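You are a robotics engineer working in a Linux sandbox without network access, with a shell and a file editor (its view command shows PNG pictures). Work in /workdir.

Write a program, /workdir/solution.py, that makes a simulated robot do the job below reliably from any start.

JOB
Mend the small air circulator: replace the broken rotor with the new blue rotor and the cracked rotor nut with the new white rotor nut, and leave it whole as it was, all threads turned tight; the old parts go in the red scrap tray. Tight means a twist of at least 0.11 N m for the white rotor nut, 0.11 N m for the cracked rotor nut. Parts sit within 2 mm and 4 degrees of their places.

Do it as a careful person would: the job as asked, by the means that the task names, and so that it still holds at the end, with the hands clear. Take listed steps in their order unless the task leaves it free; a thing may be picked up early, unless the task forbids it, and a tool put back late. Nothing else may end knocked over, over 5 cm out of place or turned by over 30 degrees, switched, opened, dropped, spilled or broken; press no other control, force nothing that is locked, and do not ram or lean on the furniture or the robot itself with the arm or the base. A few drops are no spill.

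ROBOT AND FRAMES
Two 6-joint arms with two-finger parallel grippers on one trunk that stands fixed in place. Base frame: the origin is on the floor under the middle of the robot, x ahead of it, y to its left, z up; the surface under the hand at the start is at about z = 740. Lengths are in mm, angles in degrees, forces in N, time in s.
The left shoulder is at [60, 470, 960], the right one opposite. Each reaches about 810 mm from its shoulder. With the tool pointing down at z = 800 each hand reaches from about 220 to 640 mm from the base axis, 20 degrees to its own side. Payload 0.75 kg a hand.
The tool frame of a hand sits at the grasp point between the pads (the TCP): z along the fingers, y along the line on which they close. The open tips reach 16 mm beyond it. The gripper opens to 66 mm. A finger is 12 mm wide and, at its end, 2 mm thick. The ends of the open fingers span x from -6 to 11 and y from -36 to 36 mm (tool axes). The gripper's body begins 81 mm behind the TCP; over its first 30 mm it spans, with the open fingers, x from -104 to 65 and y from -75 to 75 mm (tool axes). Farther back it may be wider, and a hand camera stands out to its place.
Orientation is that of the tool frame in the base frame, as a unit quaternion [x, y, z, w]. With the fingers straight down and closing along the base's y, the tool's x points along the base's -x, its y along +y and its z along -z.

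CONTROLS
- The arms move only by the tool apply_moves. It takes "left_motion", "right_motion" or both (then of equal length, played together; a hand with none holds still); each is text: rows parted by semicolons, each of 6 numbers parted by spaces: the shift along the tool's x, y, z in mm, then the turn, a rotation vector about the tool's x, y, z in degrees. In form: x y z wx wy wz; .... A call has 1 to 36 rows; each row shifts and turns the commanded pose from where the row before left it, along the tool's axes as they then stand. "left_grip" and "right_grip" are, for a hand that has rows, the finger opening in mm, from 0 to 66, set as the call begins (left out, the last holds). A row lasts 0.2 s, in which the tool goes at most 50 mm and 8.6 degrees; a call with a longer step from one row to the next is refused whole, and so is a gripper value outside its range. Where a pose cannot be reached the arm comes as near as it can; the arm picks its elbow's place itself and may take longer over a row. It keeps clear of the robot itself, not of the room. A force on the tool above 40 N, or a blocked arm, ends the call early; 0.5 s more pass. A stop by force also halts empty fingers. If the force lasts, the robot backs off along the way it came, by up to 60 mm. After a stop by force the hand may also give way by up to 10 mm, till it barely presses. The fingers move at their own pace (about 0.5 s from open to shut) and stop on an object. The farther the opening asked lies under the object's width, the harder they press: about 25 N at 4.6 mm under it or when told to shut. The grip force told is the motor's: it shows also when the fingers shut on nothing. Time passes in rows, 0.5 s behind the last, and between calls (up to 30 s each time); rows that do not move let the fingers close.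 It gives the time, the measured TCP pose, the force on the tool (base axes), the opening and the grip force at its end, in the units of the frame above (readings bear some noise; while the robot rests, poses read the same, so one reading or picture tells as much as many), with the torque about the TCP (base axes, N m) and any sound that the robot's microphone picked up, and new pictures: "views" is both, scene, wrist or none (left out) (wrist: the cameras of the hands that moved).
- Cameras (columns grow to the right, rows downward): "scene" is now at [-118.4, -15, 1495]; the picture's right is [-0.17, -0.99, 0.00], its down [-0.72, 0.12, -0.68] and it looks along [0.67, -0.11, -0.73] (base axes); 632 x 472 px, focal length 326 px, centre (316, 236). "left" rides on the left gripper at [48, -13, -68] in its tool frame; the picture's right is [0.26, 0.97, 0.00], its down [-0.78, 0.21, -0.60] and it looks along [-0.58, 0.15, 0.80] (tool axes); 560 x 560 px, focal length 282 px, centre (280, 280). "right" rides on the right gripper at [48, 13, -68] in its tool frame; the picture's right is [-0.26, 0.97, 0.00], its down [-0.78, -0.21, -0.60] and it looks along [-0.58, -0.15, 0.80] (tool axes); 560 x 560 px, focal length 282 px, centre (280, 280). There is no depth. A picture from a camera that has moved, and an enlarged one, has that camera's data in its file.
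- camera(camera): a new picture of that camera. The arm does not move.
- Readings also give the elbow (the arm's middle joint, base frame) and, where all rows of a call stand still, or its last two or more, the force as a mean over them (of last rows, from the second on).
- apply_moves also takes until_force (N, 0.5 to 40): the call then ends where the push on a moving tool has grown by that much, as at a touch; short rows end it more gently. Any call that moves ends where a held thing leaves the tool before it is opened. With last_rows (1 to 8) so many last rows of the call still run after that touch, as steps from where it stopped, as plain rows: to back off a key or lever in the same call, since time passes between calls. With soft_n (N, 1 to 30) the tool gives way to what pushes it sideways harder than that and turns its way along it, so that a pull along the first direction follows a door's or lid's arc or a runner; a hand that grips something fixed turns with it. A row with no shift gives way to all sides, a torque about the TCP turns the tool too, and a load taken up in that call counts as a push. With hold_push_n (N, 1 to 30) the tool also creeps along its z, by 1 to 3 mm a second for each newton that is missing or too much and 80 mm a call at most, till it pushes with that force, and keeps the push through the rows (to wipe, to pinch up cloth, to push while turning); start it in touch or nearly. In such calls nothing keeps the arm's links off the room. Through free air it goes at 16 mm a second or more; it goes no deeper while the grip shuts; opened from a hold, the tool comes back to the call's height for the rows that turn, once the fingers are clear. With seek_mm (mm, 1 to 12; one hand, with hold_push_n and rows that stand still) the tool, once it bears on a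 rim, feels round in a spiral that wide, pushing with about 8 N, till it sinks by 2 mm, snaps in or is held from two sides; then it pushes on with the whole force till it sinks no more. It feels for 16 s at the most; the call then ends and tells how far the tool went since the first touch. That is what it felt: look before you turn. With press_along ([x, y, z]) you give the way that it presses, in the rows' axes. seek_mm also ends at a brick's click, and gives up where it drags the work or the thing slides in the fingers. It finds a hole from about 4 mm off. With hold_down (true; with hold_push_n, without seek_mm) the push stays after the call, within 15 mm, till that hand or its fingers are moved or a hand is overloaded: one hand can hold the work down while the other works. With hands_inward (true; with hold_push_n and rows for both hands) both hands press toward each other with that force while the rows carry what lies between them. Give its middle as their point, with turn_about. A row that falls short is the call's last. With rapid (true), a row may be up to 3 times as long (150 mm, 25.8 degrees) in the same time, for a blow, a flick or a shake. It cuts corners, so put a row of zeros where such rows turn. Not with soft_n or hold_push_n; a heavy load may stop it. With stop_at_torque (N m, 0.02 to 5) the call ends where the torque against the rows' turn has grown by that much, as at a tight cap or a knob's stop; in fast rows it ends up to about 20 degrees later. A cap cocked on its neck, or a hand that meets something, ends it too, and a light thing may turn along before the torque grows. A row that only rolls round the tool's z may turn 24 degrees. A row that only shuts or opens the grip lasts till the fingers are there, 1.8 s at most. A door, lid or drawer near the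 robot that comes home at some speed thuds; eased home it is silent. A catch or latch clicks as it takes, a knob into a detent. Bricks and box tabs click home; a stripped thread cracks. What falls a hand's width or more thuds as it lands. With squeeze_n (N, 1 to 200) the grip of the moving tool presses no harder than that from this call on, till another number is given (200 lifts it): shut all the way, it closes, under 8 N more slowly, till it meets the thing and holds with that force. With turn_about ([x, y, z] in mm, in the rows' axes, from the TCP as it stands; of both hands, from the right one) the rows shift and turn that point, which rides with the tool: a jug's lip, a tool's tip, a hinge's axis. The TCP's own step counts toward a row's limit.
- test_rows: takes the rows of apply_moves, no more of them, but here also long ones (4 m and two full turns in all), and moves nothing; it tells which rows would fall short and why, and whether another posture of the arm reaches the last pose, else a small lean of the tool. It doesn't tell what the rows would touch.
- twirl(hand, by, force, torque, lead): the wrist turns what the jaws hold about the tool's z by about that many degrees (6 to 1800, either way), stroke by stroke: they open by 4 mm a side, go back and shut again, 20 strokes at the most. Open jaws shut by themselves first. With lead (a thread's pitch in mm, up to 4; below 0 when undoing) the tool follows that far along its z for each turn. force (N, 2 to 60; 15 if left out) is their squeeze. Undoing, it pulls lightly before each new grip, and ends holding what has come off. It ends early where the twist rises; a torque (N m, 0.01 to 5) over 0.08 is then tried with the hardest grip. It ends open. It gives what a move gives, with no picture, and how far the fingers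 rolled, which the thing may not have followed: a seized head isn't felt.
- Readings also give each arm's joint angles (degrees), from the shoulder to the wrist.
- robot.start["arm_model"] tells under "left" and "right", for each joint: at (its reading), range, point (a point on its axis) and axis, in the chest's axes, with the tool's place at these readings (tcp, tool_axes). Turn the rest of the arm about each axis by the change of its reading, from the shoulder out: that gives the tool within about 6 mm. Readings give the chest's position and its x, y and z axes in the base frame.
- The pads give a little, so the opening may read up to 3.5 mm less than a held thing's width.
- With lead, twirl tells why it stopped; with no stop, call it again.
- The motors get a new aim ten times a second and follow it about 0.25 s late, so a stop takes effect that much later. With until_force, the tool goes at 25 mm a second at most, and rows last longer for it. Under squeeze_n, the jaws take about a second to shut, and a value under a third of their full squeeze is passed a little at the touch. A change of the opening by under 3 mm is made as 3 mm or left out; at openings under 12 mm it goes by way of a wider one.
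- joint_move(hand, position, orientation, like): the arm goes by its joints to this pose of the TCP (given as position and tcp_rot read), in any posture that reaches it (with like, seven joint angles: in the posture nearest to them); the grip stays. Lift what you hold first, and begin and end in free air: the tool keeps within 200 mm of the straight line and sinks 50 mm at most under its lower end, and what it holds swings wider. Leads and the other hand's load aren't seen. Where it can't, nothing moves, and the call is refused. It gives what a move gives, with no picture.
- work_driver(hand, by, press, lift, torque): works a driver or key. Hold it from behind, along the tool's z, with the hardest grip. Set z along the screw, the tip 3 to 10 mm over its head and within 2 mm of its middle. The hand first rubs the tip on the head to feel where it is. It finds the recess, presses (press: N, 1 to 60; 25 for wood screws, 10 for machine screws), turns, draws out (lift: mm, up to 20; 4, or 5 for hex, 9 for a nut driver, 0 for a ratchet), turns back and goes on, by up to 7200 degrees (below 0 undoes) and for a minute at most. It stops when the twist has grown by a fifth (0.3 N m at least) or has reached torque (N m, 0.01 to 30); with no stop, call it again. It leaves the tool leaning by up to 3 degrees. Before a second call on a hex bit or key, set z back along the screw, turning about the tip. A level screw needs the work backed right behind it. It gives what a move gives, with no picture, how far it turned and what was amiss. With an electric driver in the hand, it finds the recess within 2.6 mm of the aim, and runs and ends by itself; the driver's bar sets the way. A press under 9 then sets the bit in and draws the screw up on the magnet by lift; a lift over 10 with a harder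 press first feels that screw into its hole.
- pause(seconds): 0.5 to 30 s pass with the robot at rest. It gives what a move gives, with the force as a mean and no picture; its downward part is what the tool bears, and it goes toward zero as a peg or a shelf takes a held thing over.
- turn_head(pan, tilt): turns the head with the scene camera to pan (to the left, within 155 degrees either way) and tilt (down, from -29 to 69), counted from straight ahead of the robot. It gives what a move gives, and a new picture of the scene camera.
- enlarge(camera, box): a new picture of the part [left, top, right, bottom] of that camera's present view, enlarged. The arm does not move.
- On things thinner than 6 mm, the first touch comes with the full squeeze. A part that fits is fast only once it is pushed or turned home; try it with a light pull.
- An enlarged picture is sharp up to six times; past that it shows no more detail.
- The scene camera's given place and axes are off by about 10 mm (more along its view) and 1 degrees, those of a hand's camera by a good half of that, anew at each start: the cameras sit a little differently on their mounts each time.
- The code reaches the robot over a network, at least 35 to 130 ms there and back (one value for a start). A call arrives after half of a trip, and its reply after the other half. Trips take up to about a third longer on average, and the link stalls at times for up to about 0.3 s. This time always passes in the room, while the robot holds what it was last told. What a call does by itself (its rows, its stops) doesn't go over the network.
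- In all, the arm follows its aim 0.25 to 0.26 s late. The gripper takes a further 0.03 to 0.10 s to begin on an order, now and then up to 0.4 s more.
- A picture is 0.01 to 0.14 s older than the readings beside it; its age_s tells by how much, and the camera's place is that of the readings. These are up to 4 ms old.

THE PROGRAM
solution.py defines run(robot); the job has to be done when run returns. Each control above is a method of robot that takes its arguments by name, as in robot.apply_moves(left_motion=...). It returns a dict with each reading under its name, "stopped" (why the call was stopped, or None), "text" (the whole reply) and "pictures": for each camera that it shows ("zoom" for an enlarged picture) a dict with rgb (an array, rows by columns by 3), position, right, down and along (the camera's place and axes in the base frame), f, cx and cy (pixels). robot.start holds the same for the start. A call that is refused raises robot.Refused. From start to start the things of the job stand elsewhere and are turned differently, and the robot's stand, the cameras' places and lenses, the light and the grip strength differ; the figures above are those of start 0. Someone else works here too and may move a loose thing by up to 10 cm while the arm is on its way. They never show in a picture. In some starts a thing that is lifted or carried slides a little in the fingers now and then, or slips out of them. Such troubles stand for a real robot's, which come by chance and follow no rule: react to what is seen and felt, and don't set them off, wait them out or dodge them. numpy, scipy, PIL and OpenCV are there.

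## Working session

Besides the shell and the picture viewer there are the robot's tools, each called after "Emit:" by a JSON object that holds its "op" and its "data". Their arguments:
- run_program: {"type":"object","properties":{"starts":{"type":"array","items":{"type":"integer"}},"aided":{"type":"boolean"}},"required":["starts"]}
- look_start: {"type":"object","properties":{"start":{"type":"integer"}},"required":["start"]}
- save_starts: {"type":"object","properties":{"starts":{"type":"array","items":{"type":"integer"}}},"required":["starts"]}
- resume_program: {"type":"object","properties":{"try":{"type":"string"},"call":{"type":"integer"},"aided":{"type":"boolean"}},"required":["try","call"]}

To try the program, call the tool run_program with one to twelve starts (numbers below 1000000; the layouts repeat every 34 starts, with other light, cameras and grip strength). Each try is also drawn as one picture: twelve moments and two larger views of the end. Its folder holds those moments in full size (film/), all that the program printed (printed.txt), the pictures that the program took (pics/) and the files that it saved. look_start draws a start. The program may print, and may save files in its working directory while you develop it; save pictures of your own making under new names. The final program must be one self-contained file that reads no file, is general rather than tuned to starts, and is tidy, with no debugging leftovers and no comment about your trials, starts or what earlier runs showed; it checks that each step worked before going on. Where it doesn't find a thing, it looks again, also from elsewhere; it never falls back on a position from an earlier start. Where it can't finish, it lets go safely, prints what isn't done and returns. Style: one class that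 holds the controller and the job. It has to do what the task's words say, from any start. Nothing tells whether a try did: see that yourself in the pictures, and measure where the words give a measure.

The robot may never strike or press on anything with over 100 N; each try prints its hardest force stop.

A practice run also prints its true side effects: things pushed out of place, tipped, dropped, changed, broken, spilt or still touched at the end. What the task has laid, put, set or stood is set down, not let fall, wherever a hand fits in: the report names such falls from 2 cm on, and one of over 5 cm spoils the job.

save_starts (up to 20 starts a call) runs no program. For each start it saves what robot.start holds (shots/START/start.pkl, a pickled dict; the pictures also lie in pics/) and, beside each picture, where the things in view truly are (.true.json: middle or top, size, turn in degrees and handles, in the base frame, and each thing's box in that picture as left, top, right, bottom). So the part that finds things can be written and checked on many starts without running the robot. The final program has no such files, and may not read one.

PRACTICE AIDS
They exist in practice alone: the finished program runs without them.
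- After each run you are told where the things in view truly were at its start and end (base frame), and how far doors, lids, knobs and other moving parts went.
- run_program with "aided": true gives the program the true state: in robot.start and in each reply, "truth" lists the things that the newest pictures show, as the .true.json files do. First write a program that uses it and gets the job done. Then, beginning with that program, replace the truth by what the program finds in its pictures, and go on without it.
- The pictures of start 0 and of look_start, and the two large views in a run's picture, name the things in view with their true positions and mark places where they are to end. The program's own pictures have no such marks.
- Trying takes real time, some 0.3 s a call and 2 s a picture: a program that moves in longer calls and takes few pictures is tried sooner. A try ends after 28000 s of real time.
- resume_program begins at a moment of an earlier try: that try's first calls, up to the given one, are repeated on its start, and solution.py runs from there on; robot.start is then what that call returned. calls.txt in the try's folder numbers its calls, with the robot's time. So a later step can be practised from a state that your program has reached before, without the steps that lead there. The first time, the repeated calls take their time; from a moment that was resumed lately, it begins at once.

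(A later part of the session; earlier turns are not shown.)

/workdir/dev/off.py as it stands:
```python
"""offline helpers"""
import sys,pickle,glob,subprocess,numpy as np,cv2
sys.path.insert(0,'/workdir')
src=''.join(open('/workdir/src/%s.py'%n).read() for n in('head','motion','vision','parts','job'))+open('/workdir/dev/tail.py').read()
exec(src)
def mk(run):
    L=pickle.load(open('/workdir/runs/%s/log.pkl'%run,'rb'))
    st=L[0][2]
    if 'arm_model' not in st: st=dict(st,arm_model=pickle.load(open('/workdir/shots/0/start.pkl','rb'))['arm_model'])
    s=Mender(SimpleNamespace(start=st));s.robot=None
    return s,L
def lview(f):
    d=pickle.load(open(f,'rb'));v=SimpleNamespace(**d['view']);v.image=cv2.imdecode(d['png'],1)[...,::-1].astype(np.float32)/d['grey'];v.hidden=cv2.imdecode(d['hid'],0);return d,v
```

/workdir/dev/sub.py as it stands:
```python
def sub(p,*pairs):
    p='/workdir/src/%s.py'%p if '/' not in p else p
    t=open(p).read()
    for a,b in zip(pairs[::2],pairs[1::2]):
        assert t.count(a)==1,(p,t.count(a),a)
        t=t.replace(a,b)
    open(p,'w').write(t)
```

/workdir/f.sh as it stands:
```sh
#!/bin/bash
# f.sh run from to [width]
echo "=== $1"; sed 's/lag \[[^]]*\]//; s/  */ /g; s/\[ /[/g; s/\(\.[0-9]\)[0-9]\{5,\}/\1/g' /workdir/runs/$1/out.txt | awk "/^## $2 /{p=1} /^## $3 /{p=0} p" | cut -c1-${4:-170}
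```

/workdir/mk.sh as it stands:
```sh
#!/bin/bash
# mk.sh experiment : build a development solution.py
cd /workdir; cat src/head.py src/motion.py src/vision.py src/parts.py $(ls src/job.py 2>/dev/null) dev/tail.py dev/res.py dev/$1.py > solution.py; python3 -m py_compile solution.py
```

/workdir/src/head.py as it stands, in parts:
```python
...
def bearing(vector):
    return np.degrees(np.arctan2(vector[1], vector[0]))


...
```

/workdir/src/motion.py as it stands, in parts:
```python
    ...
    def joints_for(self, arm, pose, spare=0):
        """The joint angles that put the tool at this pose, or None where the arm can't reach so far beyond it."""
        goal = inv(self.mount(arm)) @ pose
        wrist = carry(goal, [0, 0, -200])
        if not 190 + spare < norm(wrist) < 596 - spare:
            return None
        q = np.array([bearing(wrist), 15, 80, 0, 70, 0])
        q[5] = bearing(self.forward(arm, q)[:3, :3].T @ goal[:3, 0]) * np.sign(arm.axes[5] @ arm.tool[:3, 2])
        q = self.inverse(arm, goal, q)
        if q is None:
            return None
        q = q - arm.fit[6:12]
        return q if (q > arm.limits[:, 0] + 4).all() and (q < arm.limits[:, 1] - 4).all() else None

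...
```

```bash
cd /workdir && python3 - <<'EOF'
exec(open('/workdir/dev/sub.py').read())
sub('motion','q = np.array([bearing(wrist), 15, 80, 0, 70, 0])','q = np.array([bearing(wrist) * arm.axes[0, 2], 15, 80, 0, 70, 0])')
EOF
python3 dev/t_plan.py | head -8; ./mk.sh y2; cat > sum.sh <<'EOF'
#!/bin/bash
# sum.sh batch : one line per trouble
for d in /workdir/runs/$1_*; do echo "=== ${d##*/} $(grep '^##' $d/out.txt | tail -1) $(grep '^== dump' $d/out.txt | tail -1 | cut -d' ' -f3-)"; awk '/^##/{k=$2} /^While|STOP|GAVE|Error|LOSE|NOLOC|NOHOLD|thud|crack[^e]/{print "  ["k"]",$0}' $d/out.txt | sed 's/  */ /g; s/\[ /[/g' | cut -c1-${2:-150} | head -${3:-14}; done
EOF
chmod +x sum.sh
```

```text
0 R472 y0:0 y0:0 g 0 sw0 spot [-160 230] [0, 0] spot [-160 190] [0, 0] | direct 10 h0 | direct 0 h105
1 R527 y0:0 y39:0 g 0 sw0 spot [-160  80] [0, 0] spot [-160  80] [0, 0] | relay [0, None] | direct 0 h-105
2 R499 y0:0 y0:0 g 0 sw0 spot [-160 180] [0, 0] spot [-160 180] [0, 0] | direct 20 h0 | direct 0 h0
3 R459 y0:0 y0:0 g 0 sw0 spot [-160 180] [0, 0] spot [-160 180] [0, 0] | direct 10 h0 | direct 0 h0
4 R516 y0:0 y0:0 g 0 sw0 spot [-160 230] [0, 0] spot [-160 190] [5, 0] | relay [None, 25] | direct 0 h-15
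5 R529 y0:0 y33:0 g 0 sw0 spot [-160 130] [0, 0] spot [-160 130] [0, 0] | relay [15, 30] | direct 0 h15
6 R527 y0:0 y39:0 g 0 sw0 spot [-160  80] [0, 0] spot [-160  80] [0, 0] | relay [0, None] | direct 0 h0
7 R597 y0:0 y84:0 g 15 sw5 spot [-160  30] [0, 0] spot [-160  80] [0, 0] | relay [0, None] | direct 10 h-30
```

Emit:
{"op": "run_program", "data": {"starts": [0,1,4,5,7,8,9,17,20,30,31,33], "aided": true}}

```text
start 0: the program ran to its end; ended at 1097 s after 877 calls; force stops 0; side effects: none; picture: runs/055_start0/film.png
truly, at the start (base frame, mm): blue rotor middle [520.0, -61.0, 763.0], turned -90.0 degrees; front guard middle [470.0, -235.0, 864.0], turned -90.0 degrees; white rotor nut middle [326.0, -233.0, 758.0], turned 18.0 degrees; guard pin middle [470.0, -143.0, 854.0], turned -90.0 degrees; guard pin middle [470.0, -327.0, 854.0], turned -90.0 degrees; broken rotor middle [463.0, -238.0, 835.0], turned -90.0 degrees; cracked rotor nut middle [470.0, -235.0, 858.0], turned -90.0 degrees; red scrap tray top [450.0, 119.0, 753.0], turned -90.0 degrees; small fan body middle [470.0, -235.0, 804.0], turned -90.0 degrees; red scrap tray middle [450.0, 119.0, 760.0], turned -90.0 degrees; fan parts board middle [450.0, -170.0, 750.0], turned -90.0 degrees
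truly, at the end (base frame, mm): blue rotor middle [467.0, -236.0, 835.0], turned -105.0 degrees; front guard middle [467.0, -232.0, 864.0], turned -93.0 degrees; guard pin middle [472.0, -140.0, 854.0], turned -94.0 degrees; guard pin middle [463.0, -324.0, 854.0], turned -90.0 degrees; broken rotor middle [480.0, 113.0, 767.0], turned 7.0 degrees; cracked rotor nut middle [372.0, 116.0, 762.0], turned 6.0 degrees; red scrap tray top [450.0, 119.0, 753.0], turned -90.0 degrees; small fan body middle [467.0, -232.0, 804.0], turned -93.0 degrees; fan parts board middle [450.0, -170.0, 750.0], turned -90.0 degrees; red scrap tray middle [450.0, 119.0, 760.0], turned -90.0 degrees

start 1: the program ran to its end; ended at 192 s after 128 calls; force stops 0; side effects: none; picture: runs/055_start1/film.png
truly, at the start (base frame, mm): blue rotor middle [470.0, 89.0, 763.0], turned -90.0 degrees; front guard middle [420.0, -85.0, 864.0], turned -90.0 degrees; white rotor nut middle [379.0, -235.0, 758.0], turned -95.0 degrees; guard pin middle [420.0, 7.0, 854.0], turned -90.0 degrees; guard pin middle [420.0, -177.0, 854.0], turned -90.0 degrees; broken rotor middle [413.0, -88.0, 835.0], turned -90.0 degrees; cracked rotor nut middle [420.0, -85.0, 858.0], turned -90.0 degrees; red scrap tray top [400.0, 269.0, 753.0], turned -90.0 degrees; fan parts board middle [400.0, -20.0, 750.0], turned -90.0 degrees; small fan body middle [420.0, -85.0, 804.0], turned -90.0 degrees; red scrap tray middle [400.0, 269.0, 760.0], turned -90.0 degrees; small air circulator leaflet middle [699.0, -115.0, 873.0], turned -93.0 degrees
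truly, at the end (base frame, mm): blue rotor middle [470.0, 89.0, 763.0], turned -90.0 degrees; front guard middle [422.0, -89.0, 864.0], turned -54.0 degrees; white rotor nut middle [379.0, -235.0, 758.0], turned -95.0 degrees; guard pin middle [369.0, -15.0, 854.0], turned -54.0 degrees; guard pin middle [290.0, -329.0, 762.0], turned -57.0 degrees; broken rotor middle [418.0, -96.0, 835.0], turned -59.0 degrees; cracked rotor nut middle [423.0, -90.0, 858.0], turned -54.0 degrees; red scrap tray top [400.0, 269.0, 753.0], turned -90.0 degrees; small fan body middle [423.0, -90.0, 804.0], turned -54.0 degrees; fan parts board middle [400.0, -20.0, 750.0], turned -90.0 degrees; red scrap tray middle [400.0, 269.0, 760.0], turned -90.0 degrees; small air circulator leaflet middle [699.0, -115.0, 873.0], turned -93.0 degrees

start 4: the program ran to its end; ended at 1072 s after 763 calls; force stops 0; side effects: none; picture: runs/055_start4/film.png
truly, at the start (base frame, mm): blue rotor middle [570.0, -61.0, 763.0], turned -90.0 degrees; front guard middle [520.0, -235.0, 864.0], turned -90.0 degrees; white rotor nut middle [428.0, -437.0, 758.0], turned -89.0 degrees; guard pin middle [520.0, -327.0, 854.0], turned -90.0 degrees; broken rotor middle [513.0, -238.0, 835.0], turned -90.0 degrees; cracked rotor nut middle [520.0, -235.0, 858.0], turned -90.0 degrees; red scrap tray top [500.0, 119.0, 753.0], turned -90.0 degrees; red scrap tray middle [500.0, 119.0, 760.0], turned -90.0 degrees; small fan body middle [520.0, -235.0, 804.0], turned -90.0 degrees; fan parts board middle [500.0, -170.0, 750.0], turned -90.0 degrees
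truly, at the end (base frame, mm): blue rotor middle [523.0, -247.0, 835.0], turned -106.0 degrees; front guard middle [523.0, -243.0, 864.0], turned -74.0 degrees; white rotor nut middle [523.0, -243.0, 858.0], turned -71.0 degrees; guard pin middle [498.0, -155.0, 854.0], turned -90.0 degrees; guard pin middle [462.0, -532.0, 756.0], turned -45.0 degrees; broken rotor middle [521.0, 109.0, 767.0], turned -26.0 degrees; cracked rotor nut middle [423.0, 116.0, 762.0], turned 45.0 degrees; red scrap tray top [500.0, 119.0, 753.0], turned -90.0 degrees; small fan body middle [523.0, -243.0, 804.0], turned -74.0 degrees; fan parts board middle [500.0, -170.0, 750.0], turned -90.0 degrees; red scrap tray middle [500.0, 119.0, 760.0], turned -90.0 degrees

start 5: the program ran to its end; ended at 595 s after 394 calls; force stops 0; side effects: sf rotor is still touched; picture: runs/055_start5/film.png
truly, at the start (base frame, mm): blue rotor middle [520.0, 39.0, 763.0], turned -90.0 degrees; front guard middle [470.0, -135.0, 864.0], turned -90.0 degrees; white rotor nut middle [303.0, -200.0, 758.0], turned 144.0 degrees; guard pin middle [470.0, -43.0, 854.0], turned -90.0 degrees; guard pin middle [470.0, -227.0, 854.0], turned -90.0 degrees; broken rotor middle [463.0, -138.0, 835.0], turned -90.0 degrees; cracked rotor nut middle [470.0, -135.0, 858.0], turned -90.0 degrees; red scrap tray top [450.0, 219.0, 753.0], turned -90.0 degrees; small fan body middle [470.0, -135.0, 804.0], turned -90.0 degrees; red scrap tray middle [450.0, 219.0, 760.0], turned -90.0 degrees; fan parts board middle [450.0, -70.0, 750.0], turned -90.0 degrees
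truly, at the end (base frame, mm): blue rotor middle [474.0, -142.0, 890.0], turned -133.0 degrees; front guard middle [450.0, -556.0, 761.0], turned -90.0 degrees; white rotor nut middle [303.0, -200.0, 758.0], turned 144.0 degrees; guard pin middle [340.0, -320.0, 762.0], turned -61.0 degrees; guard pin middle [340.0, -380.0, 762.0], turned -72.0 degrees; broken rotor middle [480.0, 210.0, 767.0], turned 1.0 degrees; cracked rotor nut middle [373.0, 217.0, 762.0], turned 64.0 degrees; red scrap tray top [450.0, 219.0, 753.0], turned -90.0 degrees; small fan body middle [475.0, -140.0, 804.0], turned -48.0 degrees; fan parts board middle [450.0, -70.0, 750.0], turned -90.0 degrees; small air circulator leaflet middle [751.0, -91.0, 873.0], turned -91.0 degrees; red scrap tray middle [450.0, 219.0, 760.0], turned -90.0 degrees

start 7: the program ran to its end; ended at 1227 s after 1044 calls; force stops 0; side effects: sf pin1 is still touched; picture: runs/055_start7/film.png
truly, at the start (base frame, mm): blue rotor middle [520.0, 139.0, 763.0], turned -90.0 degrees; front guard middle [470.0, -35.0, 864.0], turned -90.0 degrees; white rotor nut middle [310.0, -227.0, 758.0], turned 81.0 degrees; guard pin middle [470.0, 57.0, 854.0], turned -90.0 degrees; guard pin middle [470.0, -127.0, 854.0], turned -90.0 degrees; broken rotor middle [463.0, -38.0, 835.0], turned -90.0 degrees; cracked rotor nut middle [470.0, -35.0, 858.0], turned -90.0 degrees; red scrap tray top [450.0, 319.0, 753.0], turned -90.0 degrees; small fan body middle [470.0, -35.0, 804.0], turned -90.0 degrees; fan parts board middle [450.0, 30.0, 750.0], turned -90.0 degrees; red scrap tray middle [450.0, 319.0, 760.0], turned -90.0 degrees
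truly, at the end (base frame, mm): blue rotor middle [486.0, -57.0, 835.0], turned 161.0 degrees; front guard middle [489.0, -57.0, 864.0], turned -78.0 degrees; white rotor nut middle [489.0, -58.0, 858.0], turned 57.0 degrees; guard pin middle [470.0, 32.0, 854.0], turned -81.0 degrees; guard pin middle [520.0, -126.0, 922.0], turned -65.0 degrees; broken rotor middle [473.0, 305.0, 767.0], turned -59.0 degrees; cracked rotor nut middle [377.0, 314.0, 762.0], turned -113.0 degrees; red scrap tray top [450.0, 319.0, 753.0], turned -90.0 degrees; small fan body middle [489.0, -58.0, 804.0], turned -78.0 degrees; fan parts board middle [450.0, 30.0, 750.0], turned -90.0 degrees; small air circulator leaflet middle [767.0, -82.0, 873.0], turned -81.0 degrees; red scrap tray middle [450.0, 319.0, 760.0], turned -90.0 degrees

start 8: the program ran to its end; ended at 1101 s after 813 calls; force stops 1, the hardest at 40 N; side effects: none; picture: runs/055_start8/film.png
truly, at the start (base frame, mm): blue rotor middle [520.0, 39.0, 763.0], turned -90.0 degrees; front guard middle [470.0, -135.0, 864.0], turned -90.0 degrees; white rotor nut middle [382.0, 6.0, 758.0], turned 24.0 degrees; guard pin middle [470.0, -227.0, 854.0], turned -90.0 degrees; broken rotor middle [463.0, -138.0, 835.0], turned -90.0 degrees; cracked rotor nut middle [470.0, -135.0, 858.0], turned -90.0 degrees; red scrap tray top [450.0, 219.0, 753.0], turned -90.0 degrees; red scrap tray middle [450.0, 219.0, 760.0], turned -90.0 degrees; fan parts board middle [450.0, -70.0, 750.0], turned -90.0 degrees; small fan body middle [470.0, -135.0, 804.0], turned -90.0 degrees
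truly, at the end (base frame, mm): blue rotor middle [467.0, -143.0, 835.0], turned -163.0 degrees; front guard middle [470.0, -141.0, 864.0], turned -89.0 degrees; white rotor nut middle [470.0, -142.0, 858.0], turned -38.0 degrees; guard pin middle [472.0, -234.0, 854.0], turned -121.0 degrees; broken rotor middle [491.0, 201.0, 767.0], turned -10.0 degrees; cracked rotor nut middle [386.0, 210.0, 762.0], turned 61.0 degrees; red scrap tray top [450.0, 219.0, 753.0], turned -90.0 degrees; red scrap tray middle [450.0, 219.0, 760.0], turned -90.0 degrees; small fan body middle [470.0, -142.0, 804.0], turned -89.0 degrees

start 9: the program ran to its end; ended at 1055 s after 889 calls; force stops 1, the hardest at 61 N; side effects: sf pin0 is still touched; picture: runs/055_start9/film.png
truly, at the start (base frame, mm): blue rotor middle [470.0, -11.0, 763.0], turned -90.0 degrees; front guard middle [420.0, -185.0, 864.0], turned -90.0 degrees; white rotor nut middle [427.0, -346.0, 758.0], turned 66.0 degrees; guard pin middle [420.0, -93.0, 854.0], turned -90.0 degrees; guard pin middle [420.0, -277.0, 854.0], turned -90.0 degrees; broken rotor middle [413.0, -188.0, 835.0], turned -90.0 degrees; red scrap tray top [400.0, 169.0, 753.0], turned -90.0 degrees; small fan body middle [420.0, -185.0, 804.0], turned -90.0 degrees; fan parts board middle [400.0, -120.0, 750.0], turned -90.0 degrees; red scrap tray middle [400.0, 169.0, 760.0], turned -90.0 degrees; small air circulator leaflet middle [708.0, -196.0, 873.0], turned -97.0 degrees
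truly, at the end (base frame, mm): blue rotor middle [419.0, -189.0, 835.0], turned -103.0 degrees; front guard middle [420.0, -184.0, 864.0], turned -91.0 degrees; white rotor nut middle [420.0, -185.0, 858.0], turned -155.0 degrees; guard pin middle [418.0, -95.0, 916.0], turned -80.0 degrees; broken rotor middle [428.0, 158.0, 767.0], turned -36.0 degrees; cracked rotor nut middle [323.0, 167.0, 762.0], turned 18.0 degrees; red scrap tray top [400.0, 169.0, 753.0], turned -90.0 degrees; small fan body middle [420.0, -185.0, 804.0], turned -90.0 degrees; fan parts board middle [400.0, -120.0, 750.0], turned -90.0 degrees; red scrap tray middle [400.0, 169.0, 760.0], turned -90.0 degrees; small air circulator leaflet middle [708.0, -196.0, 873.0], turned -97.0 degrees

start 17: the program ran to its end; ended at 1076 s after 819 calls; force stops 0; side effects: none; picture: runs/055_start17/film.png
truly, at the start (base frame, mm): blue rotor middle [570.0, -11.0, 763.0], turned -90.0 degrees; front guard middle [520.0, -185.0, 864.0], turned -90.0 degrees; white rotor nut middle [387.0, -115.0, 758.0], turned 53.0 degrees; guard pin middle [520.0, -93.0, 854.0], turned -90.0 degrees; guard pin middle [520.0, -277.0, 854.0], turned -90.0 degrees; broken rotor middle [513.0, -188.0, 835.0], turned -90.0 degrees; cracked rotor nut middle [520.0, -185.0, 858.0], turned -90.0 degrees; red scrap tray top [500.0, 169.0, 753.0], turned -90.0 degrees; small fan body middle [520.0, -185.0, 804.0], turned -90.0 degrees; red scrap tray middle [500.0, 169.0, 760.0], turned -90.0 degrees; fan parts board middle [500.0, -120.0, 750.0], turned -90.0 degrees; small air circulator leaflet middle [823.0, -193.0, 873.0], turned -98.0 degrees
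truly, at the end (base frame, mm): blue rotor middle [516.0, -187.0, 835.0], turned -158.0 degrees; front guard middle [519.0, -185.0, 864.0], turned -85.0 degrees; guard pin middle [527.0, -277.0, 854.0], turned -83.0 degrees; broken rotor middle [530.0, 158.0, 767.0], turned -9.0 degrees; cracked rotor nut middle [425.0, 163.0, 762.0], turned 56.0 degrees; red scrap tray top [500.0, 169.0, 753.0], turned -90.0 degrees; small fan body middle [519.0, -185.0, 804.0], turned -85.0 degrees; red scrap tray middle [500.0, 169.0, 760.0], turned -90.0 degrees

start 20: the program ran to its end; ended at 519 s after 369 calls; force stops 0; side effects: none; picture: runs/055_start20/film.png
truly, at the start (base frame, mm): blue rotor middle [499.0, 98.0, 763.0], turned -90.0 degrees; front guard middle [470.0, -85.0, 864.0], turned -90.0 degrees; white rotor nut middle [335.0, -107.0, 758.0], turned -148.0 degrees; guard pin middle [470.0, 7.0, 854.0], turned -90.0 degrees; guard pin middle [470.0, -177.0, 854.0], turned -90.0 degrees; broken rotor middle [463.0, -88.0, 835.0], turned -90.0 degrees; red scrap tray top [450.0, 269.0, 753.0], turned -90.0 degrees; small fan body middle [470.0, -85.0, 804.0], turned -90.0 degrees; fan parts board middle [450.0, -20.0, 750.0], turned -90.0 degrees; red scrap tray middle [450.0, 269.0, 760.0], turned -90.0 degrees
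truly, at the end (base frame, mm): blue rotor middle [499.0, 98.0, 763.0], turned -90.0 degrees; front guard middle [449.0, -505.0, 761.0], turned -90.0 degrees; white rotor nut middle [335.0, -107.0, 758.0], turned -148.0 degrees; guard pin middle [340.0, -270.0, 762.0], turned -54.0 degrees; guard pin middle [340.0, -331.0, 762.0], turned -65.0 degrees; broken rotor middle [468.0, -96.0, 835.0], turned -43.0 degrees; cracked rotor nut middle [373.0, 265.0, 762.0], turned 38.0 degrees; red scrap tray top [450.0, 269.0, 753.0], turned -90.0 degrees; small fan body middle [471.0, -88.0, 804.0], turned -36.0 degrees; fan parts board middle [450.0, -20.0, 750.0], turned -90.0 degrees; small air circulator leaflet middle [765.0, -8.0, 873.0], turned -100.0 degrees; red scrap tray middle [450.0, 269.0, 760.0], turned -90.0 degrees

start 30: the program ran to its end; ended at 268 s after 184 calls; force stops 0; side effects: none; picture: runs/055_start30/film.png
truly, at the start (base frame, mm): blue rotor middle [568.0, -2.0, 763.0], turned -4.0 degrees; front guard middle [570.0, -185.0, 864.0], turned -90.0 degrees; white rotor nut middle [586.0, -320.0, 758.0], turned 122.0 degrees; guard pin middle [570.0, -277.0, 854.0], turned -90.0 degrees; broken rotor middle [563.0, -188.0, 835.0], turned -90.0 degrees; cracked rotor nut middle [570.0, -185.0, 858.0], turned -90.0 degrees; red scrap tray top [550.0, 169.0, 753.0], turned -90.0 degrees; small fan body middle [570.0, -185.0, 804.0], turned -90.0 degrees; fan parts board middle [550.0, -120.0, 750.0], turned -90.0 degrees; red scrap tray middle [550.0, 169.0, 760.0], turned -90.0 degrees
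truly, at the end (base frame, mm): blue rotor middle [568.0, -2.0, 763.0], turned -3.0 degrees; front guard middle [570.0, -172.0, 864.0], turned 35.0 degrees; white rotor nut middle [586.0, -320.0, 758.0], turned 122.0 degrees; guard pin middle [494.0, -224.0, 855.0], turned 46.0 degrees; guard pin middle [440.0, -430.0, 762.0], turned -86.0 degrees; broken rotor middle [575.0, -177.0, 835.0], turned 21.0 degrees; red scrap tray top [550.0, 169.0, 753.0], turned -90.0 degrees; small fan body middle [570.0, -172.0, 804.0], turned 35.0 degrees; red scrap tray middle [550.0, 169.0, 760.0], turned -90.0 degrees

start 31: the program ran to its end; ended at 1243 s after 991 calls; force stops 0; side effects: none; picture: runs/055_start31/film.png
truly, at the start (base frame, mm): blue rotor middle [485.0, 50.0, 763.0], turned 99.0 degrees; front guard middle [520.0, -135.0, 864.0], turned -90.0 degrees; white rotor nut middle [366.0, -328.0, 758.0], turned -154.0 degrees; guard pin middle [520.0, -43.0, 854.0], turned -90.0 degrees; guard pin middle [520.0, -227.0, 854.0], turned -90.0 degrees; broken rotor middle [513.0, -138.0, 835.0], turned -90.0 degrees; cracked rotor nut middle [520.0, -135.0, 858.0], turned -90.0 degrees; red scrap tray top [500.0, 219.0, 753.0], turned -90.0 degrees; fan parts board middle [500.0, -70.0, 750.0], turned -90.0 degrees; small fan body middle [520.0, -135.0, 804.0], turned -90.0 degrees; red scrap tray middle [500.0, 219.0, 760.0], turned -90.0 degrees
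truly, at the end (base frame, mm): blue rotor middle [516.0, -144.0, 835.0], turned -173.0 degrees; front guard middle [519.0, -144.0, 864.0], turned -92.0 degrees; guard pin middle [521.0, -51.0, 854.0], turned -78.0 degrees; guard pin middle [516.0, -235.0, 854.0], turned -87.0 degrees; broken rotor middle [531.0, 209.0, 767.0], turned 10.0 degrees; cracked rotor nut middle [424.0, 215.0, 762.0], turned 73.0 degrees; red scrap tray top [500.0, 219.0, 753.0], turned -90.0 degrees; red scrap tray middle [500.0, 219.0, 760.0], turned -90.0 degrees; small fan body middle [519.0, -143.0, 804.0], turned -92.0 degrees

start 33: the program ran to its end; ended at 213 s after 151 calls; force stops 0; side effects: none; picture: runs/055_start33/film.png
truly, at the start (base frame, mm): blue rotor middle [520.0, 139.0, 763.0], turned -90.0 degrees; front guard middle [470.0, -35.0, 864.0], turned -90.0 degrees; white rotor nut middle [321.0, -5.0, 758.0], turned 66.0 degrees; guard pin middle [470.0, 57.0, 854.0], turned -90.0 degrees; guard pin middle [470.0, -127.0, 854.0], turned -90.0 degrees; broken rotor middle [463.0, -38.0, 835.0], turned -90.0 degrees; cracked rotor nut middle [470.0, -35.0, 858.0], turned -90.0 degrees; red scrap tray top [450.0, 319.0, 753.0], turned -90.0 degrees; red scrap tray middle [450.0, 319.0, 760.0], turned -90.0 degrees; small fan body middle [470.0, -35.0, 804.0], turned -90.0 degrees; fan parts board middle [450.0, 30.0, 750.0], turned -90.0 degrees; small air circulator leaflet middle [747.0, 52.0, 873.0], turned -95.0 degrees
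truly, at the end (base frame, mm): blue rotor middle [520.0, 139.0, 763.0], turned -90.0 degrees; front guard middle [476.0, -33.0, 868.0], turned -60.0 degrees; white rotor nut middle [321.0, -5.0, 758.0], turned 66.0 degrees; guard pin middle [430.0, 47.0, 856.0], turned -70.0 degrees; guard pin middle [340.0, -280.0, 762.0], turned -59.0 degrees; broken rotor middle [468.0, -40.0, 835.0], turned -67.0 degrees; cracked rotor nut middle [473.0, -34.0, 858.0], turned -62.0 degrees; red scrap tray top [450.0, 319.0, 753.0], turned -90.0 degrees; small fan body middle [473.0, -34.0, 804.0], turned -62.0 degrees; fan parts board middle [450.0, 30.0, 750.0], turned -90.0 degrees; small air circulator leaflet middle [747.0, 52.0, 873.0], turned -95.0 degrees; red scrap tray middle [450.0, 319.0, 760.0], turned -90.0 degrees
```

```bash
cd /workdir && ./sum.sh 055
```

```text
=== 055_start0 ## 13 turning the fan back as it stood s14 call 874 t 1091.5
 [11] While fitting the second guard pin: the guard pin doesn't go into its place.
=== 055_start1 ## 2 drawing the second guard pin s02 call 98 t 157.6
 [2] 117 NOLOC fan h52 s0.50 o1 [2.1 -4.5 -0.2] y24.3 t0.2 T [3, -5, 0] y36 t0
 [2] 117 NOLOC fan h55 s0.53 o1 [2.2 -4.4 -0.3] y28.5 t0.0 T [3, -5, 0] y36 t0
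 [2] While drawing the second guard pin: the fan isn't seen where it should be.
 [2] 122 NOLOC fan h24 s0.55 o1 [-5.9 -10.6 -0.3] y29.3 t0.1 T [3, -5, 0] y36 t0
 [2] While drawing the second guard pin: the fan isn't seen where it should be.
 [2] 125 NOLOC fan h28 s0.51 o0 [2.1 -4.4 0.1] y28.6 t0.1 T [3, -5, 0] y36 t0
 [2] While drawing the second guard pin: the fan isn't seen where it should be.
 [2] 128 NOLOC fan h15 s0.28 o0 [0.2 -4.1 -0. ] y28.2 t0.1 T [3, -5, 0] y36 t0
 [2] While drawing the second guard pin: the fan isn't seen where it should be.
 [2] GAVE UP
=== 055_start17 ## 13 turning the fan back as it stood s14 call 817 t 1070.9
=== 055_start20 ## 6 putting the broken rotor in the tray s06 call 340 t 486.4
 [4] 207 NOLOC fan h74 s0.54 o1 [2. -3.6 -0.3] y68.5 t0.1 T [2, -4, 0] y54 t0
 [6] 345 NOLOC fan h51 s0.53 o1 [1.7 -4.6 0.4] y61.5 t0.2 T [1, -3, 0] y54 t0
 [6] While putting the broken rotor in the tray: the fan isn't seen where it should be.
 [6] 352 NOLOC fan h48 s0.52 o1 [1.8 -4.7 0.6] y61.5 t0.1 T [1, -3, 0] y54 t0
 [6] While putting the broken rotor in the tray: the fan isn't seen where it should be.
 [6] 359 NOLOC fan h47 s0.52 o1 [1.9 -4.8 0.5] y61.5 t0.3 T [1, -3, 0] y54 t0
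 [6] While putting the broken rotor in the tray: the fan isn't seen where it should be.
 [6] 366 NOLOC fan h48 s0.51 o0 [2. -4.6 0.3] y59.6 t0.0 T [1, -3, 0] y54 t0
 [6] While putting the broken rotor in the tray: the fan isn't seen where it should be.
 [6] GAVE UP
=== 055_start30 ## 2 drawing the second guard pin s02 call 103 t 162.8
 [2] 159 NOLOC fan h55 s0.52 o0 [-0.4 13.2 -0. ] y49.6 t0.0 T [0, 13, 0] y125 t0
 [2] 165 NOLOC guard pin h3 s0.08 o1 [-79.7 66.7 93.1] y59.6 t0.0 T [-76, -39, 94] y136 t0
 [2] While drawing the second guard pin: the guard pin isn't where it was seen.
 [2] While drawing the second guard pin: the right hand finds no way to hold the guard pin.
 [2] While drawing the second guard pin: the right hand finds no way to hold the guard pin.
 [2] While drawing the second guard pin: the right hand finds no way to hold the guard pin.
 [2] GAVE UP
=== 055_start31 ## 13 turning the fan back as it stood s14 call 988 t 1237.2
 [10] While fitting the guard: the guard doesn't go into its place.
 [11] 813 NOLOC fan h13 s0.33 o1 [2.5 -9.5 -0.5] y53.2 t0.1 T [4, -9, 0] y54 t0
 [11] While fitting the second guard pin: the fan isn't seen where it should be.
=== 055_start33 ## 2 drawing the second guard pin s02 call 120 t 178.1
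 [2] 142 NOLOC fan h30 s0.32 o1 [-5.4 0.1 0.1] y30.5 t0.2 T [3, 1, 0] y28 t0
 [2] 142 NOLOC fan h38 s0.40 o1 [2.3 2.8 -0.6] y27.2 t0.0 T [3, 1, 0] y28 t0
 [2] While drawing the second guard pin: the fan isn't seen where it should be.
 [2] 145 NOLOC fan h34 s0.36 o1 [2.6 1.8 0.3] y27.1 t0.3 T [3, 1, 0] y28 t0
 [2] 145 NOLOC fan h34 s0.36 o1 [2.6 1.8 0.3] y27.1 t0.3 T [3, 1, 0] y28 t0
 [2] While drawing the second guard pin: the fan isn't seen where it should be.
 [2] 148 NOLOC fan h41 s0.43 o1 [2.5 2.4 -0.7] y27.2 t0.1 T [3, 1, 0] y28 t0
 [2] 148 NOLOC fan h41 s0.43 o1 [2.5 2.4 -0.7] y27.2 t0.1 T [3, 1, 0] y28 t0
 [2] While drawing the second guard pin: the fan isn't seen where it should be.
 [2] 151 NOLOC fan h40 s0.42 o2 [2.1 2.4 -1. ] y27.1 t0.0 T [3, 1, 0] y28 t0
 [2] 151 NOLOC fan h40 s0.42 o2 [2.1 2.4 -1. ] y27.1 t0.0 T [3, 1, 0] y28 t0
 [2] While drawing the second guard pin: the fan isn't seen where it should be.
 [2] GAVE UP
=== 055_start4 ## 12 fitting the first guard pin s12 call 710 t 960.7
 [4] 201 NOLOC fan h66 s0.50 o0 [2.9 -7.3 -0.1] y29.5 t0.1 T [3, -8, 0] y15 t0
 [12] 715 NOLOC guard pin h10 s0.27 o0 [-132. -241.3 1. ] y-2.1 t0.0 T [-58, -297, -6] y45 t81
 [12] While fitting the first guard pin: the guard pin isn't where it was seen.
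 [12] 741 NOLOC guard pin h7 s0.18 o0 [-57.2 -294.1 -0.3] y-2.1 t0.0 T [-58, -297, -6] y45 t81
 [12] While fitting the first guard pin: the guard pin isn't where it was seen.
 [12] While fitting the first guard pin: the right hand finds no way to hold the guard pin.
 [12] While fitting the first guard pin: the right hand finds no way to hold the guard pin.
 [12] GAVE UP
=== 055_start5 ## 7 fitting the blue rotor s07 call 352 t 536.2
 [4] 187 NOLOC fan h67 s0.52 o0 [4.8 -5. -0.1] y55.3 t0.0 T [5, -5, 0] y41 t0
 [7] 385 NOLOC fan h36 s0.49 o0 [5.1 -5.3 0. ] y49.0 t0.0 T [5, -5, 0] y42 t0
 [7] While fitting the blue rotor: the fan isn't seen where it should be.
 [7] 388 NOLOC fan h36 s0.55 o0 [5.1 -4.8 -0. ] y49.0 t0.1 T [5, -5, 0] y42 t0
 [7] While fitting the blue rotor: the fan isn't seen where it should be.
 [7] 391 NOLOC fan h32 s0.48 o0 [5.2 -4.9 -0.1] y49.0 t0.1 T [5, -5, 0] y42 t0
 [7] While fitting the blue rotor: the fan isn't seen where it should be.
 [7] 394 NOLOC fan h32 s0.45 o1 [5.1 -4.9 -0. ] y49.1 t0.1 T [5, -5, 0] y42 t0
 [7] While fitting the blue rotor: the fan isn't seen where it should be.
 [7] GAVE UP
=== 055_start7 ## 12 fitting the first guard pin s12 call 993 t 1169.5
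 [2] 121 NOLOC fan h58 s0.55 o0 [4.3 3.7 0.1] y30.7 t0.1 T [4, 4, 0] y39 t0
 [2] 121 NOLOC fan h58 s0.54 o1 [4.3 3.7 0. ] y35.7 t0.1 T [4, 4, 0] y39 t0
 [2] While drawing the second guard pin: the fan isn't seen where it should be.
 [2] 157 NOLOC fan h54 s0.50 o1 [12.2 10.8 0.4] y72.8 t0.2 T [4, 1, 0] y73 t0
 [2] 157 NOLOC fan h38 s0.38 o1 [5.3 3.3 -0.1] y72.6 t0.2 T [4, 1, 0] y73 t0
 [2] While drawing the second guard pin: the fan isn't seen where it should be.
 [2] 161 NOLOC fan h28 s0.44 o1 [3.8 1.5 0.2] y72.8 t0.2 T [4, 1, 0] y73 t0
 [2] While drawing the second guard pin: the fan isn't seen where it should be.
 [4] 249 NOLOC fan h67 s0.54 o0 [3.7 1.4 -0. ] y87.6 t0.1 T [4, 1, 0] y74 t0
 [4] STOP 363 apply_moves stopped in row 9 (right hand): the held thing left the tool; the commanded pose is now the measured one
 [4] While unscrewing the cracked nut: the hand was stopped at the cracked rotor nut.
 [4] While unscrewing the cracked nut: the fingers met something on the way to the cracked rotor nut.
 [10] While fitting the guard: the guard doesn't go into its place.
 [12] 1011 NOLOC fan h55 s0.50 o0 [18.8 -22.1 -0.2] y35.4 t0.0 T [19, -23, 0] y12 t0
=== 055_start8 ## 13 turning the fan back as it stood s14 call 811 t 1095.3
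 [11] STOP 663 apply_moves stopped in row 1 (right hand): the force on the tool passed its limit at 40 N (the readings are from after the
=== 055_start9 ## 11 fitting the second guard pin s11 call 602 t 820.2
 [7] STOP 352 apply_moves stopped in row 7 (right hand): the held thing left the tool; the commanded pose is now the measured one
 [7] LOSE blue rotor [50.5 178.4 118.4] y-21.5 t2.8
 [7] While fitting the blue rotor: the blue rotor slipped out of the fingers.
 [11] While fitting the second guard pin: the guard pin doesn't go into its place.
 [11] STOP 818 apply_moves stopped in row 1 (right hand): the force on the tool passed its limit at 61 N (the readings are from after the
 [11] While fitting the second guard pin: the guard pin doesn't go into its place.
 [11] 881 NOLOC fan h13 s0.57 o0 [-0.4 3.9 -0.2] y-1.2 t0.0 T [0, 0, 0] y0 t0
 [11] While fitting the second guard pin: the fan isn't seen where it should be.
 [11] 887 NOLOC fan h16 s0.53 o1 [-1.6 2.3 0. ] y-1.6 t0.1 T [0, 0, 0] y0 t0
 [11] While fitting the second guard pin: the fan isn't seen where it should be.
 [11] GAVE UP
```

```bash
cd /workdir && cat mont.py; ls runs/055_start1/o_1[0-2]* runs/055_start30/o_1[0-9]*jpg; python3 mont.py 3 0.9 runs/055_start1/o_117_fan.jpg runs/055_start33/o_142_fan.jpg runs/055_start5/o_187_fan.jpg runs/055_start30/o_159_fan.jpg runs/055_start20/o_207_fan.jpg runs/055_start7/o_157_fan.jpg; ./f.sh 055_start30 2 3; ./f.sh 055_start33 2 3 | head -20
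```

```text
import sys
from PIL import Image, ImageDraw
def mont(out,files,cols=2,scale=1):
    ims=[Image.open(f).convert('RGB') for f in files]
    ims=[i.resize((int(i.width*scale),int(i.height*scale)),Image.LANCZOS) for i in ims]
    w=max(i.width for i in ims);h=max(i.height for i in ims)
    W=Image.new('RGB',(w*cols,h*((len(ims)+cols-1)//cols)))
    for k,i in enumerate(ims):
        ImageDraw.Draw(i).text((3,3),files[k].replace('runs/','').replace('/pics',''),fill=(0,255,0))
        W.paste(i,(w*(k%cols),h*(k//cols)))
    W.save(out)
if __name__=='__main__':
    mont('/workdir/pics/m.png',sys.argv[3:],int(sys.argv[1]),float(sys.argv[2]))
runs/055_start1/o_102.pkl
runs/055_start1/o_102_fan.jpg
runs/055_start1/o_105.pkl
runs/055_start1/o_105_fan.jpg
runs/055_start1/o_106.pkl
runs/055_start1/o_106_guard.jpg
runs/055_start1/o_117.pkl
runs/055_start1/o_117_fan.jpg
runs/055_start1/o_122.pkl
runs/055_start1/o_122_fan.jpg
runs/055_start1/o_125.pkl
runs/055_start1/o_125_fan.jpg
runs/055_start1/o_128.pkl
runs/055_start1/o_128_fan.jpg
runs/055_start30/o_107_fan.jpg
runs/055_start30/o_110_fan.jpg
runs/055_start30/o_111_guard.jpg
runs/055_start30/o_123_fan.jpg
runs/055_start30/o_127_fan.jpg
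runs/055_start30/o_128_guard.jpg
runs/055_start30/o_142_fan.jpg
runs/055_start30/o_146_fan.jpg
runs/055_start30/o_147_guard.jpg
runs/055_start30/o_159_fan.jpg
runs/055_start30/o_164_fan.jpg
runs/055_start30/o_165_guard_pin.jpg
=== 055_start30
## 2 drawing the second guard pin
 107 loc fan h99 s1.00 o1 [0.7 -0.3 -0.1] y-0.1 t0.3 T [0, 0, 0] y0 t0
 107 loc fan h99 s1.00 o1 [0.7 -0.3 -0.1] y-0.1 t0.3 T [0, 0, 0] y0 t0
 107 approach right guard hd 28 lean 5 roll -30
 110 loc fan h109 s0.99 o1 [0.6 -0. -0.1] y-0.0 t0.3 T [0, 0, 0] y0 t0
 111 loc guard h37 s1.00 o0 [0.4 -0.2 93.9] y-0.0 t0.0 T [0, 0, 94] y0 t0
 shut 116 pt [0. -1.2 132.5] F [7.6 3.9 8. ] Mz -0.07 gap 40.7
 tw 117 64 p0.0 [-2.9 7.2 39.3] Mz -1.15 j6 -2.55 
 123 loc fan h56 s0.60 o1 [-3.8 6.4 -0.2] y31.3 t0.0 T [-3, 6, 0] y44 t0
 123 loc fan h59 s0.66 o0 [-3.9 6.5 -0.2] y-1.3 t0.1 T [-3, 6, 0] y44 t0
 123 approach right guard hd 29 lean 5 roll -30
 127 loc fan h65 s0.61 o0 [-3.8 6.3 -0.1] y-1.5 t0.0 T [-3, 6, 0] y44 t0
 128 loc guard h37 s1.00 o0 [-3.7 5.8 93.9] y-1.5 t0.0 T [-4, 6, 94] y44 t0
 shut 135 pt [-4.4 6.3 133.2] F [-0.2 -0.2 2.2] Mz 0.00 gap 40.7
 SOUND 136 pop
 tw 136 64 p0.0 [-0.6 3.6 40.1] Mz -0.68 j6 -1.25 
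 SOUND 138 snap
 142 loc fan h59 s0.56 o0 [-2.5 12.9 -0.3] y29.0 t0.1 T [-3, 13, 0] y93 t0
 142 loc fan h62 s0.57 o0 [-2.5 13. -0.3] y33.4 t0.1 T [-3, 13, 0] y93 t0
 142 approach right guard hd 29 lean 6 roll -16
 146 loc fan h62 s0.60 o0 [-2.2 13.1 0.4] y33.4 t0.1 T [-3, 13, 0] y93 t0
 147 loc guard h36 s1.00 o0 [-1.9 13.2 94. ] y33.4 t0.0 T [-2, 13, 94] y93 t0
 shut 152 pt [-0.5 12.6 132.1] F [1.8 0.4 1.1] Mz 0.05 gap 40.3
 SOUND 153 pop
 tw 153 36 p0.0 [1.9 1.5 40.8] Mz -0.82 j6 -1.97 
 159 NOLOC fan h55 s0.52 o0 [-0.4 13.2 -0. ] y49.6 t0.0 T [0, 13, 0] y125 t0
 159 loc fan h61 s0.58 o0 [-0.5 13.3 -0. ] y59.6 t0.1 T [0, 13, 0] y125 t0
 159 approach right guard pin hd 60 lean 0 roll 0
 164 loc fan h36 s0.56 o0 [-0.3 13.7 0.1] y59.6 t0.0 T [0, 13, 0] y125 t0
 165 NOLOC guard pin h3 s0.08 o1 [-79.7 66.7 93.1] y59.6 t0.0 T [-76, -39, 94] y136 t0
 SETBACK 165 [('guard pin', 'missing', '[-79.7 60.3 93. ] y59.6 t0.0', '[-76, -39, 94] y136 t0')]
While drawing the second guard pin: the guard pin isn't where it was seen.
 search guard pin [-123. 432. 0.] y59.6 t0.0 T [-76, -39, 94] y136 t0 [-130, -245, 1] y4 t0
 SETBACK 184 []
While drawing the second guard pin: the right hand finds no way to hold the guard pin.
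 SETBACK 184 []
While drawing the second guard pin: the right hand finds no way to hold the guard pin.
 SETBACK 184 []
While drawing the second guard pin: the right hand finds no way to hold the guard pin.
GAVE UP
real time 364 cpu 35
=== 055_start33
## 2 drawing the second guard pin
 124 loc fan h84 s0.97 o1 [0.7 0.6 -0.5] y-0.0 t0.2 T [0, 0, 0] y0 t0
 124 loc fan h84 s0.97 o1 [0.7 0.6 -0.5] y-0.0 t0.2 T [0, 0, 0] y0 t0
 124 approach right guard hd 47 lean 7 roll -30
 127 loc fan h76 s0.99 o1 [0.4 0.8 -0.3] y0.0 t0.2 T [0, 0, 0] y0 t0
 128 loc guard h38 s1.00 o0 [0.2 0.6 93.8] y0.0 t0.0 T [0, 1, 94] y0 t0
 shut 135 pt [1.2 0.7 133.3] F [4.2 5.1 0.7] Mz 0.02 gap 40.8
 SOUND 136 pop
 tw 136 63 p0.0 [4.1 -1.4 43. ] Mz -0.36 j6 -0.95 
 142 NOLOC fan h30 s0.32 o1 [-5.4 0.1 0.1] y30.5 t0.2 T [3, 1, 0] y28 t0
 142 NOLOC fan h38 s0.40 o1 [2.3 2.8 -0.6] y27.2 t0.0 T [3, 1, 0] y28 t0
 SETBACK 142 []
While drawing the second guard pin: the fan isn't seen where it should be.
 145 NOLOC fan h34 s0.36 o1 [2.6 1.8 0.3] y27.1 t0.3 T [3, 1, 0] y28 t0
 145 NOLOC fan h34 s0.36 o1 [2.6 1.8 0.3] y27.1 t0.3 T [3, 1, 0] y28 t0
 SETBACK 145 []
While drawing the second guard pin: the fan isn't seen where it should be.
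 148 NOLOC fan h41 s0.43 o1 [2.5 2.4 -0.7] y27.2 t0.1 T [3, 1, 0] y28 t0
 148 NOLOC fan h41 s0.43 o1 [2.5 2.4 -0.7] y27.2 t0.1 T [3, 1, 0] y28 t0
```

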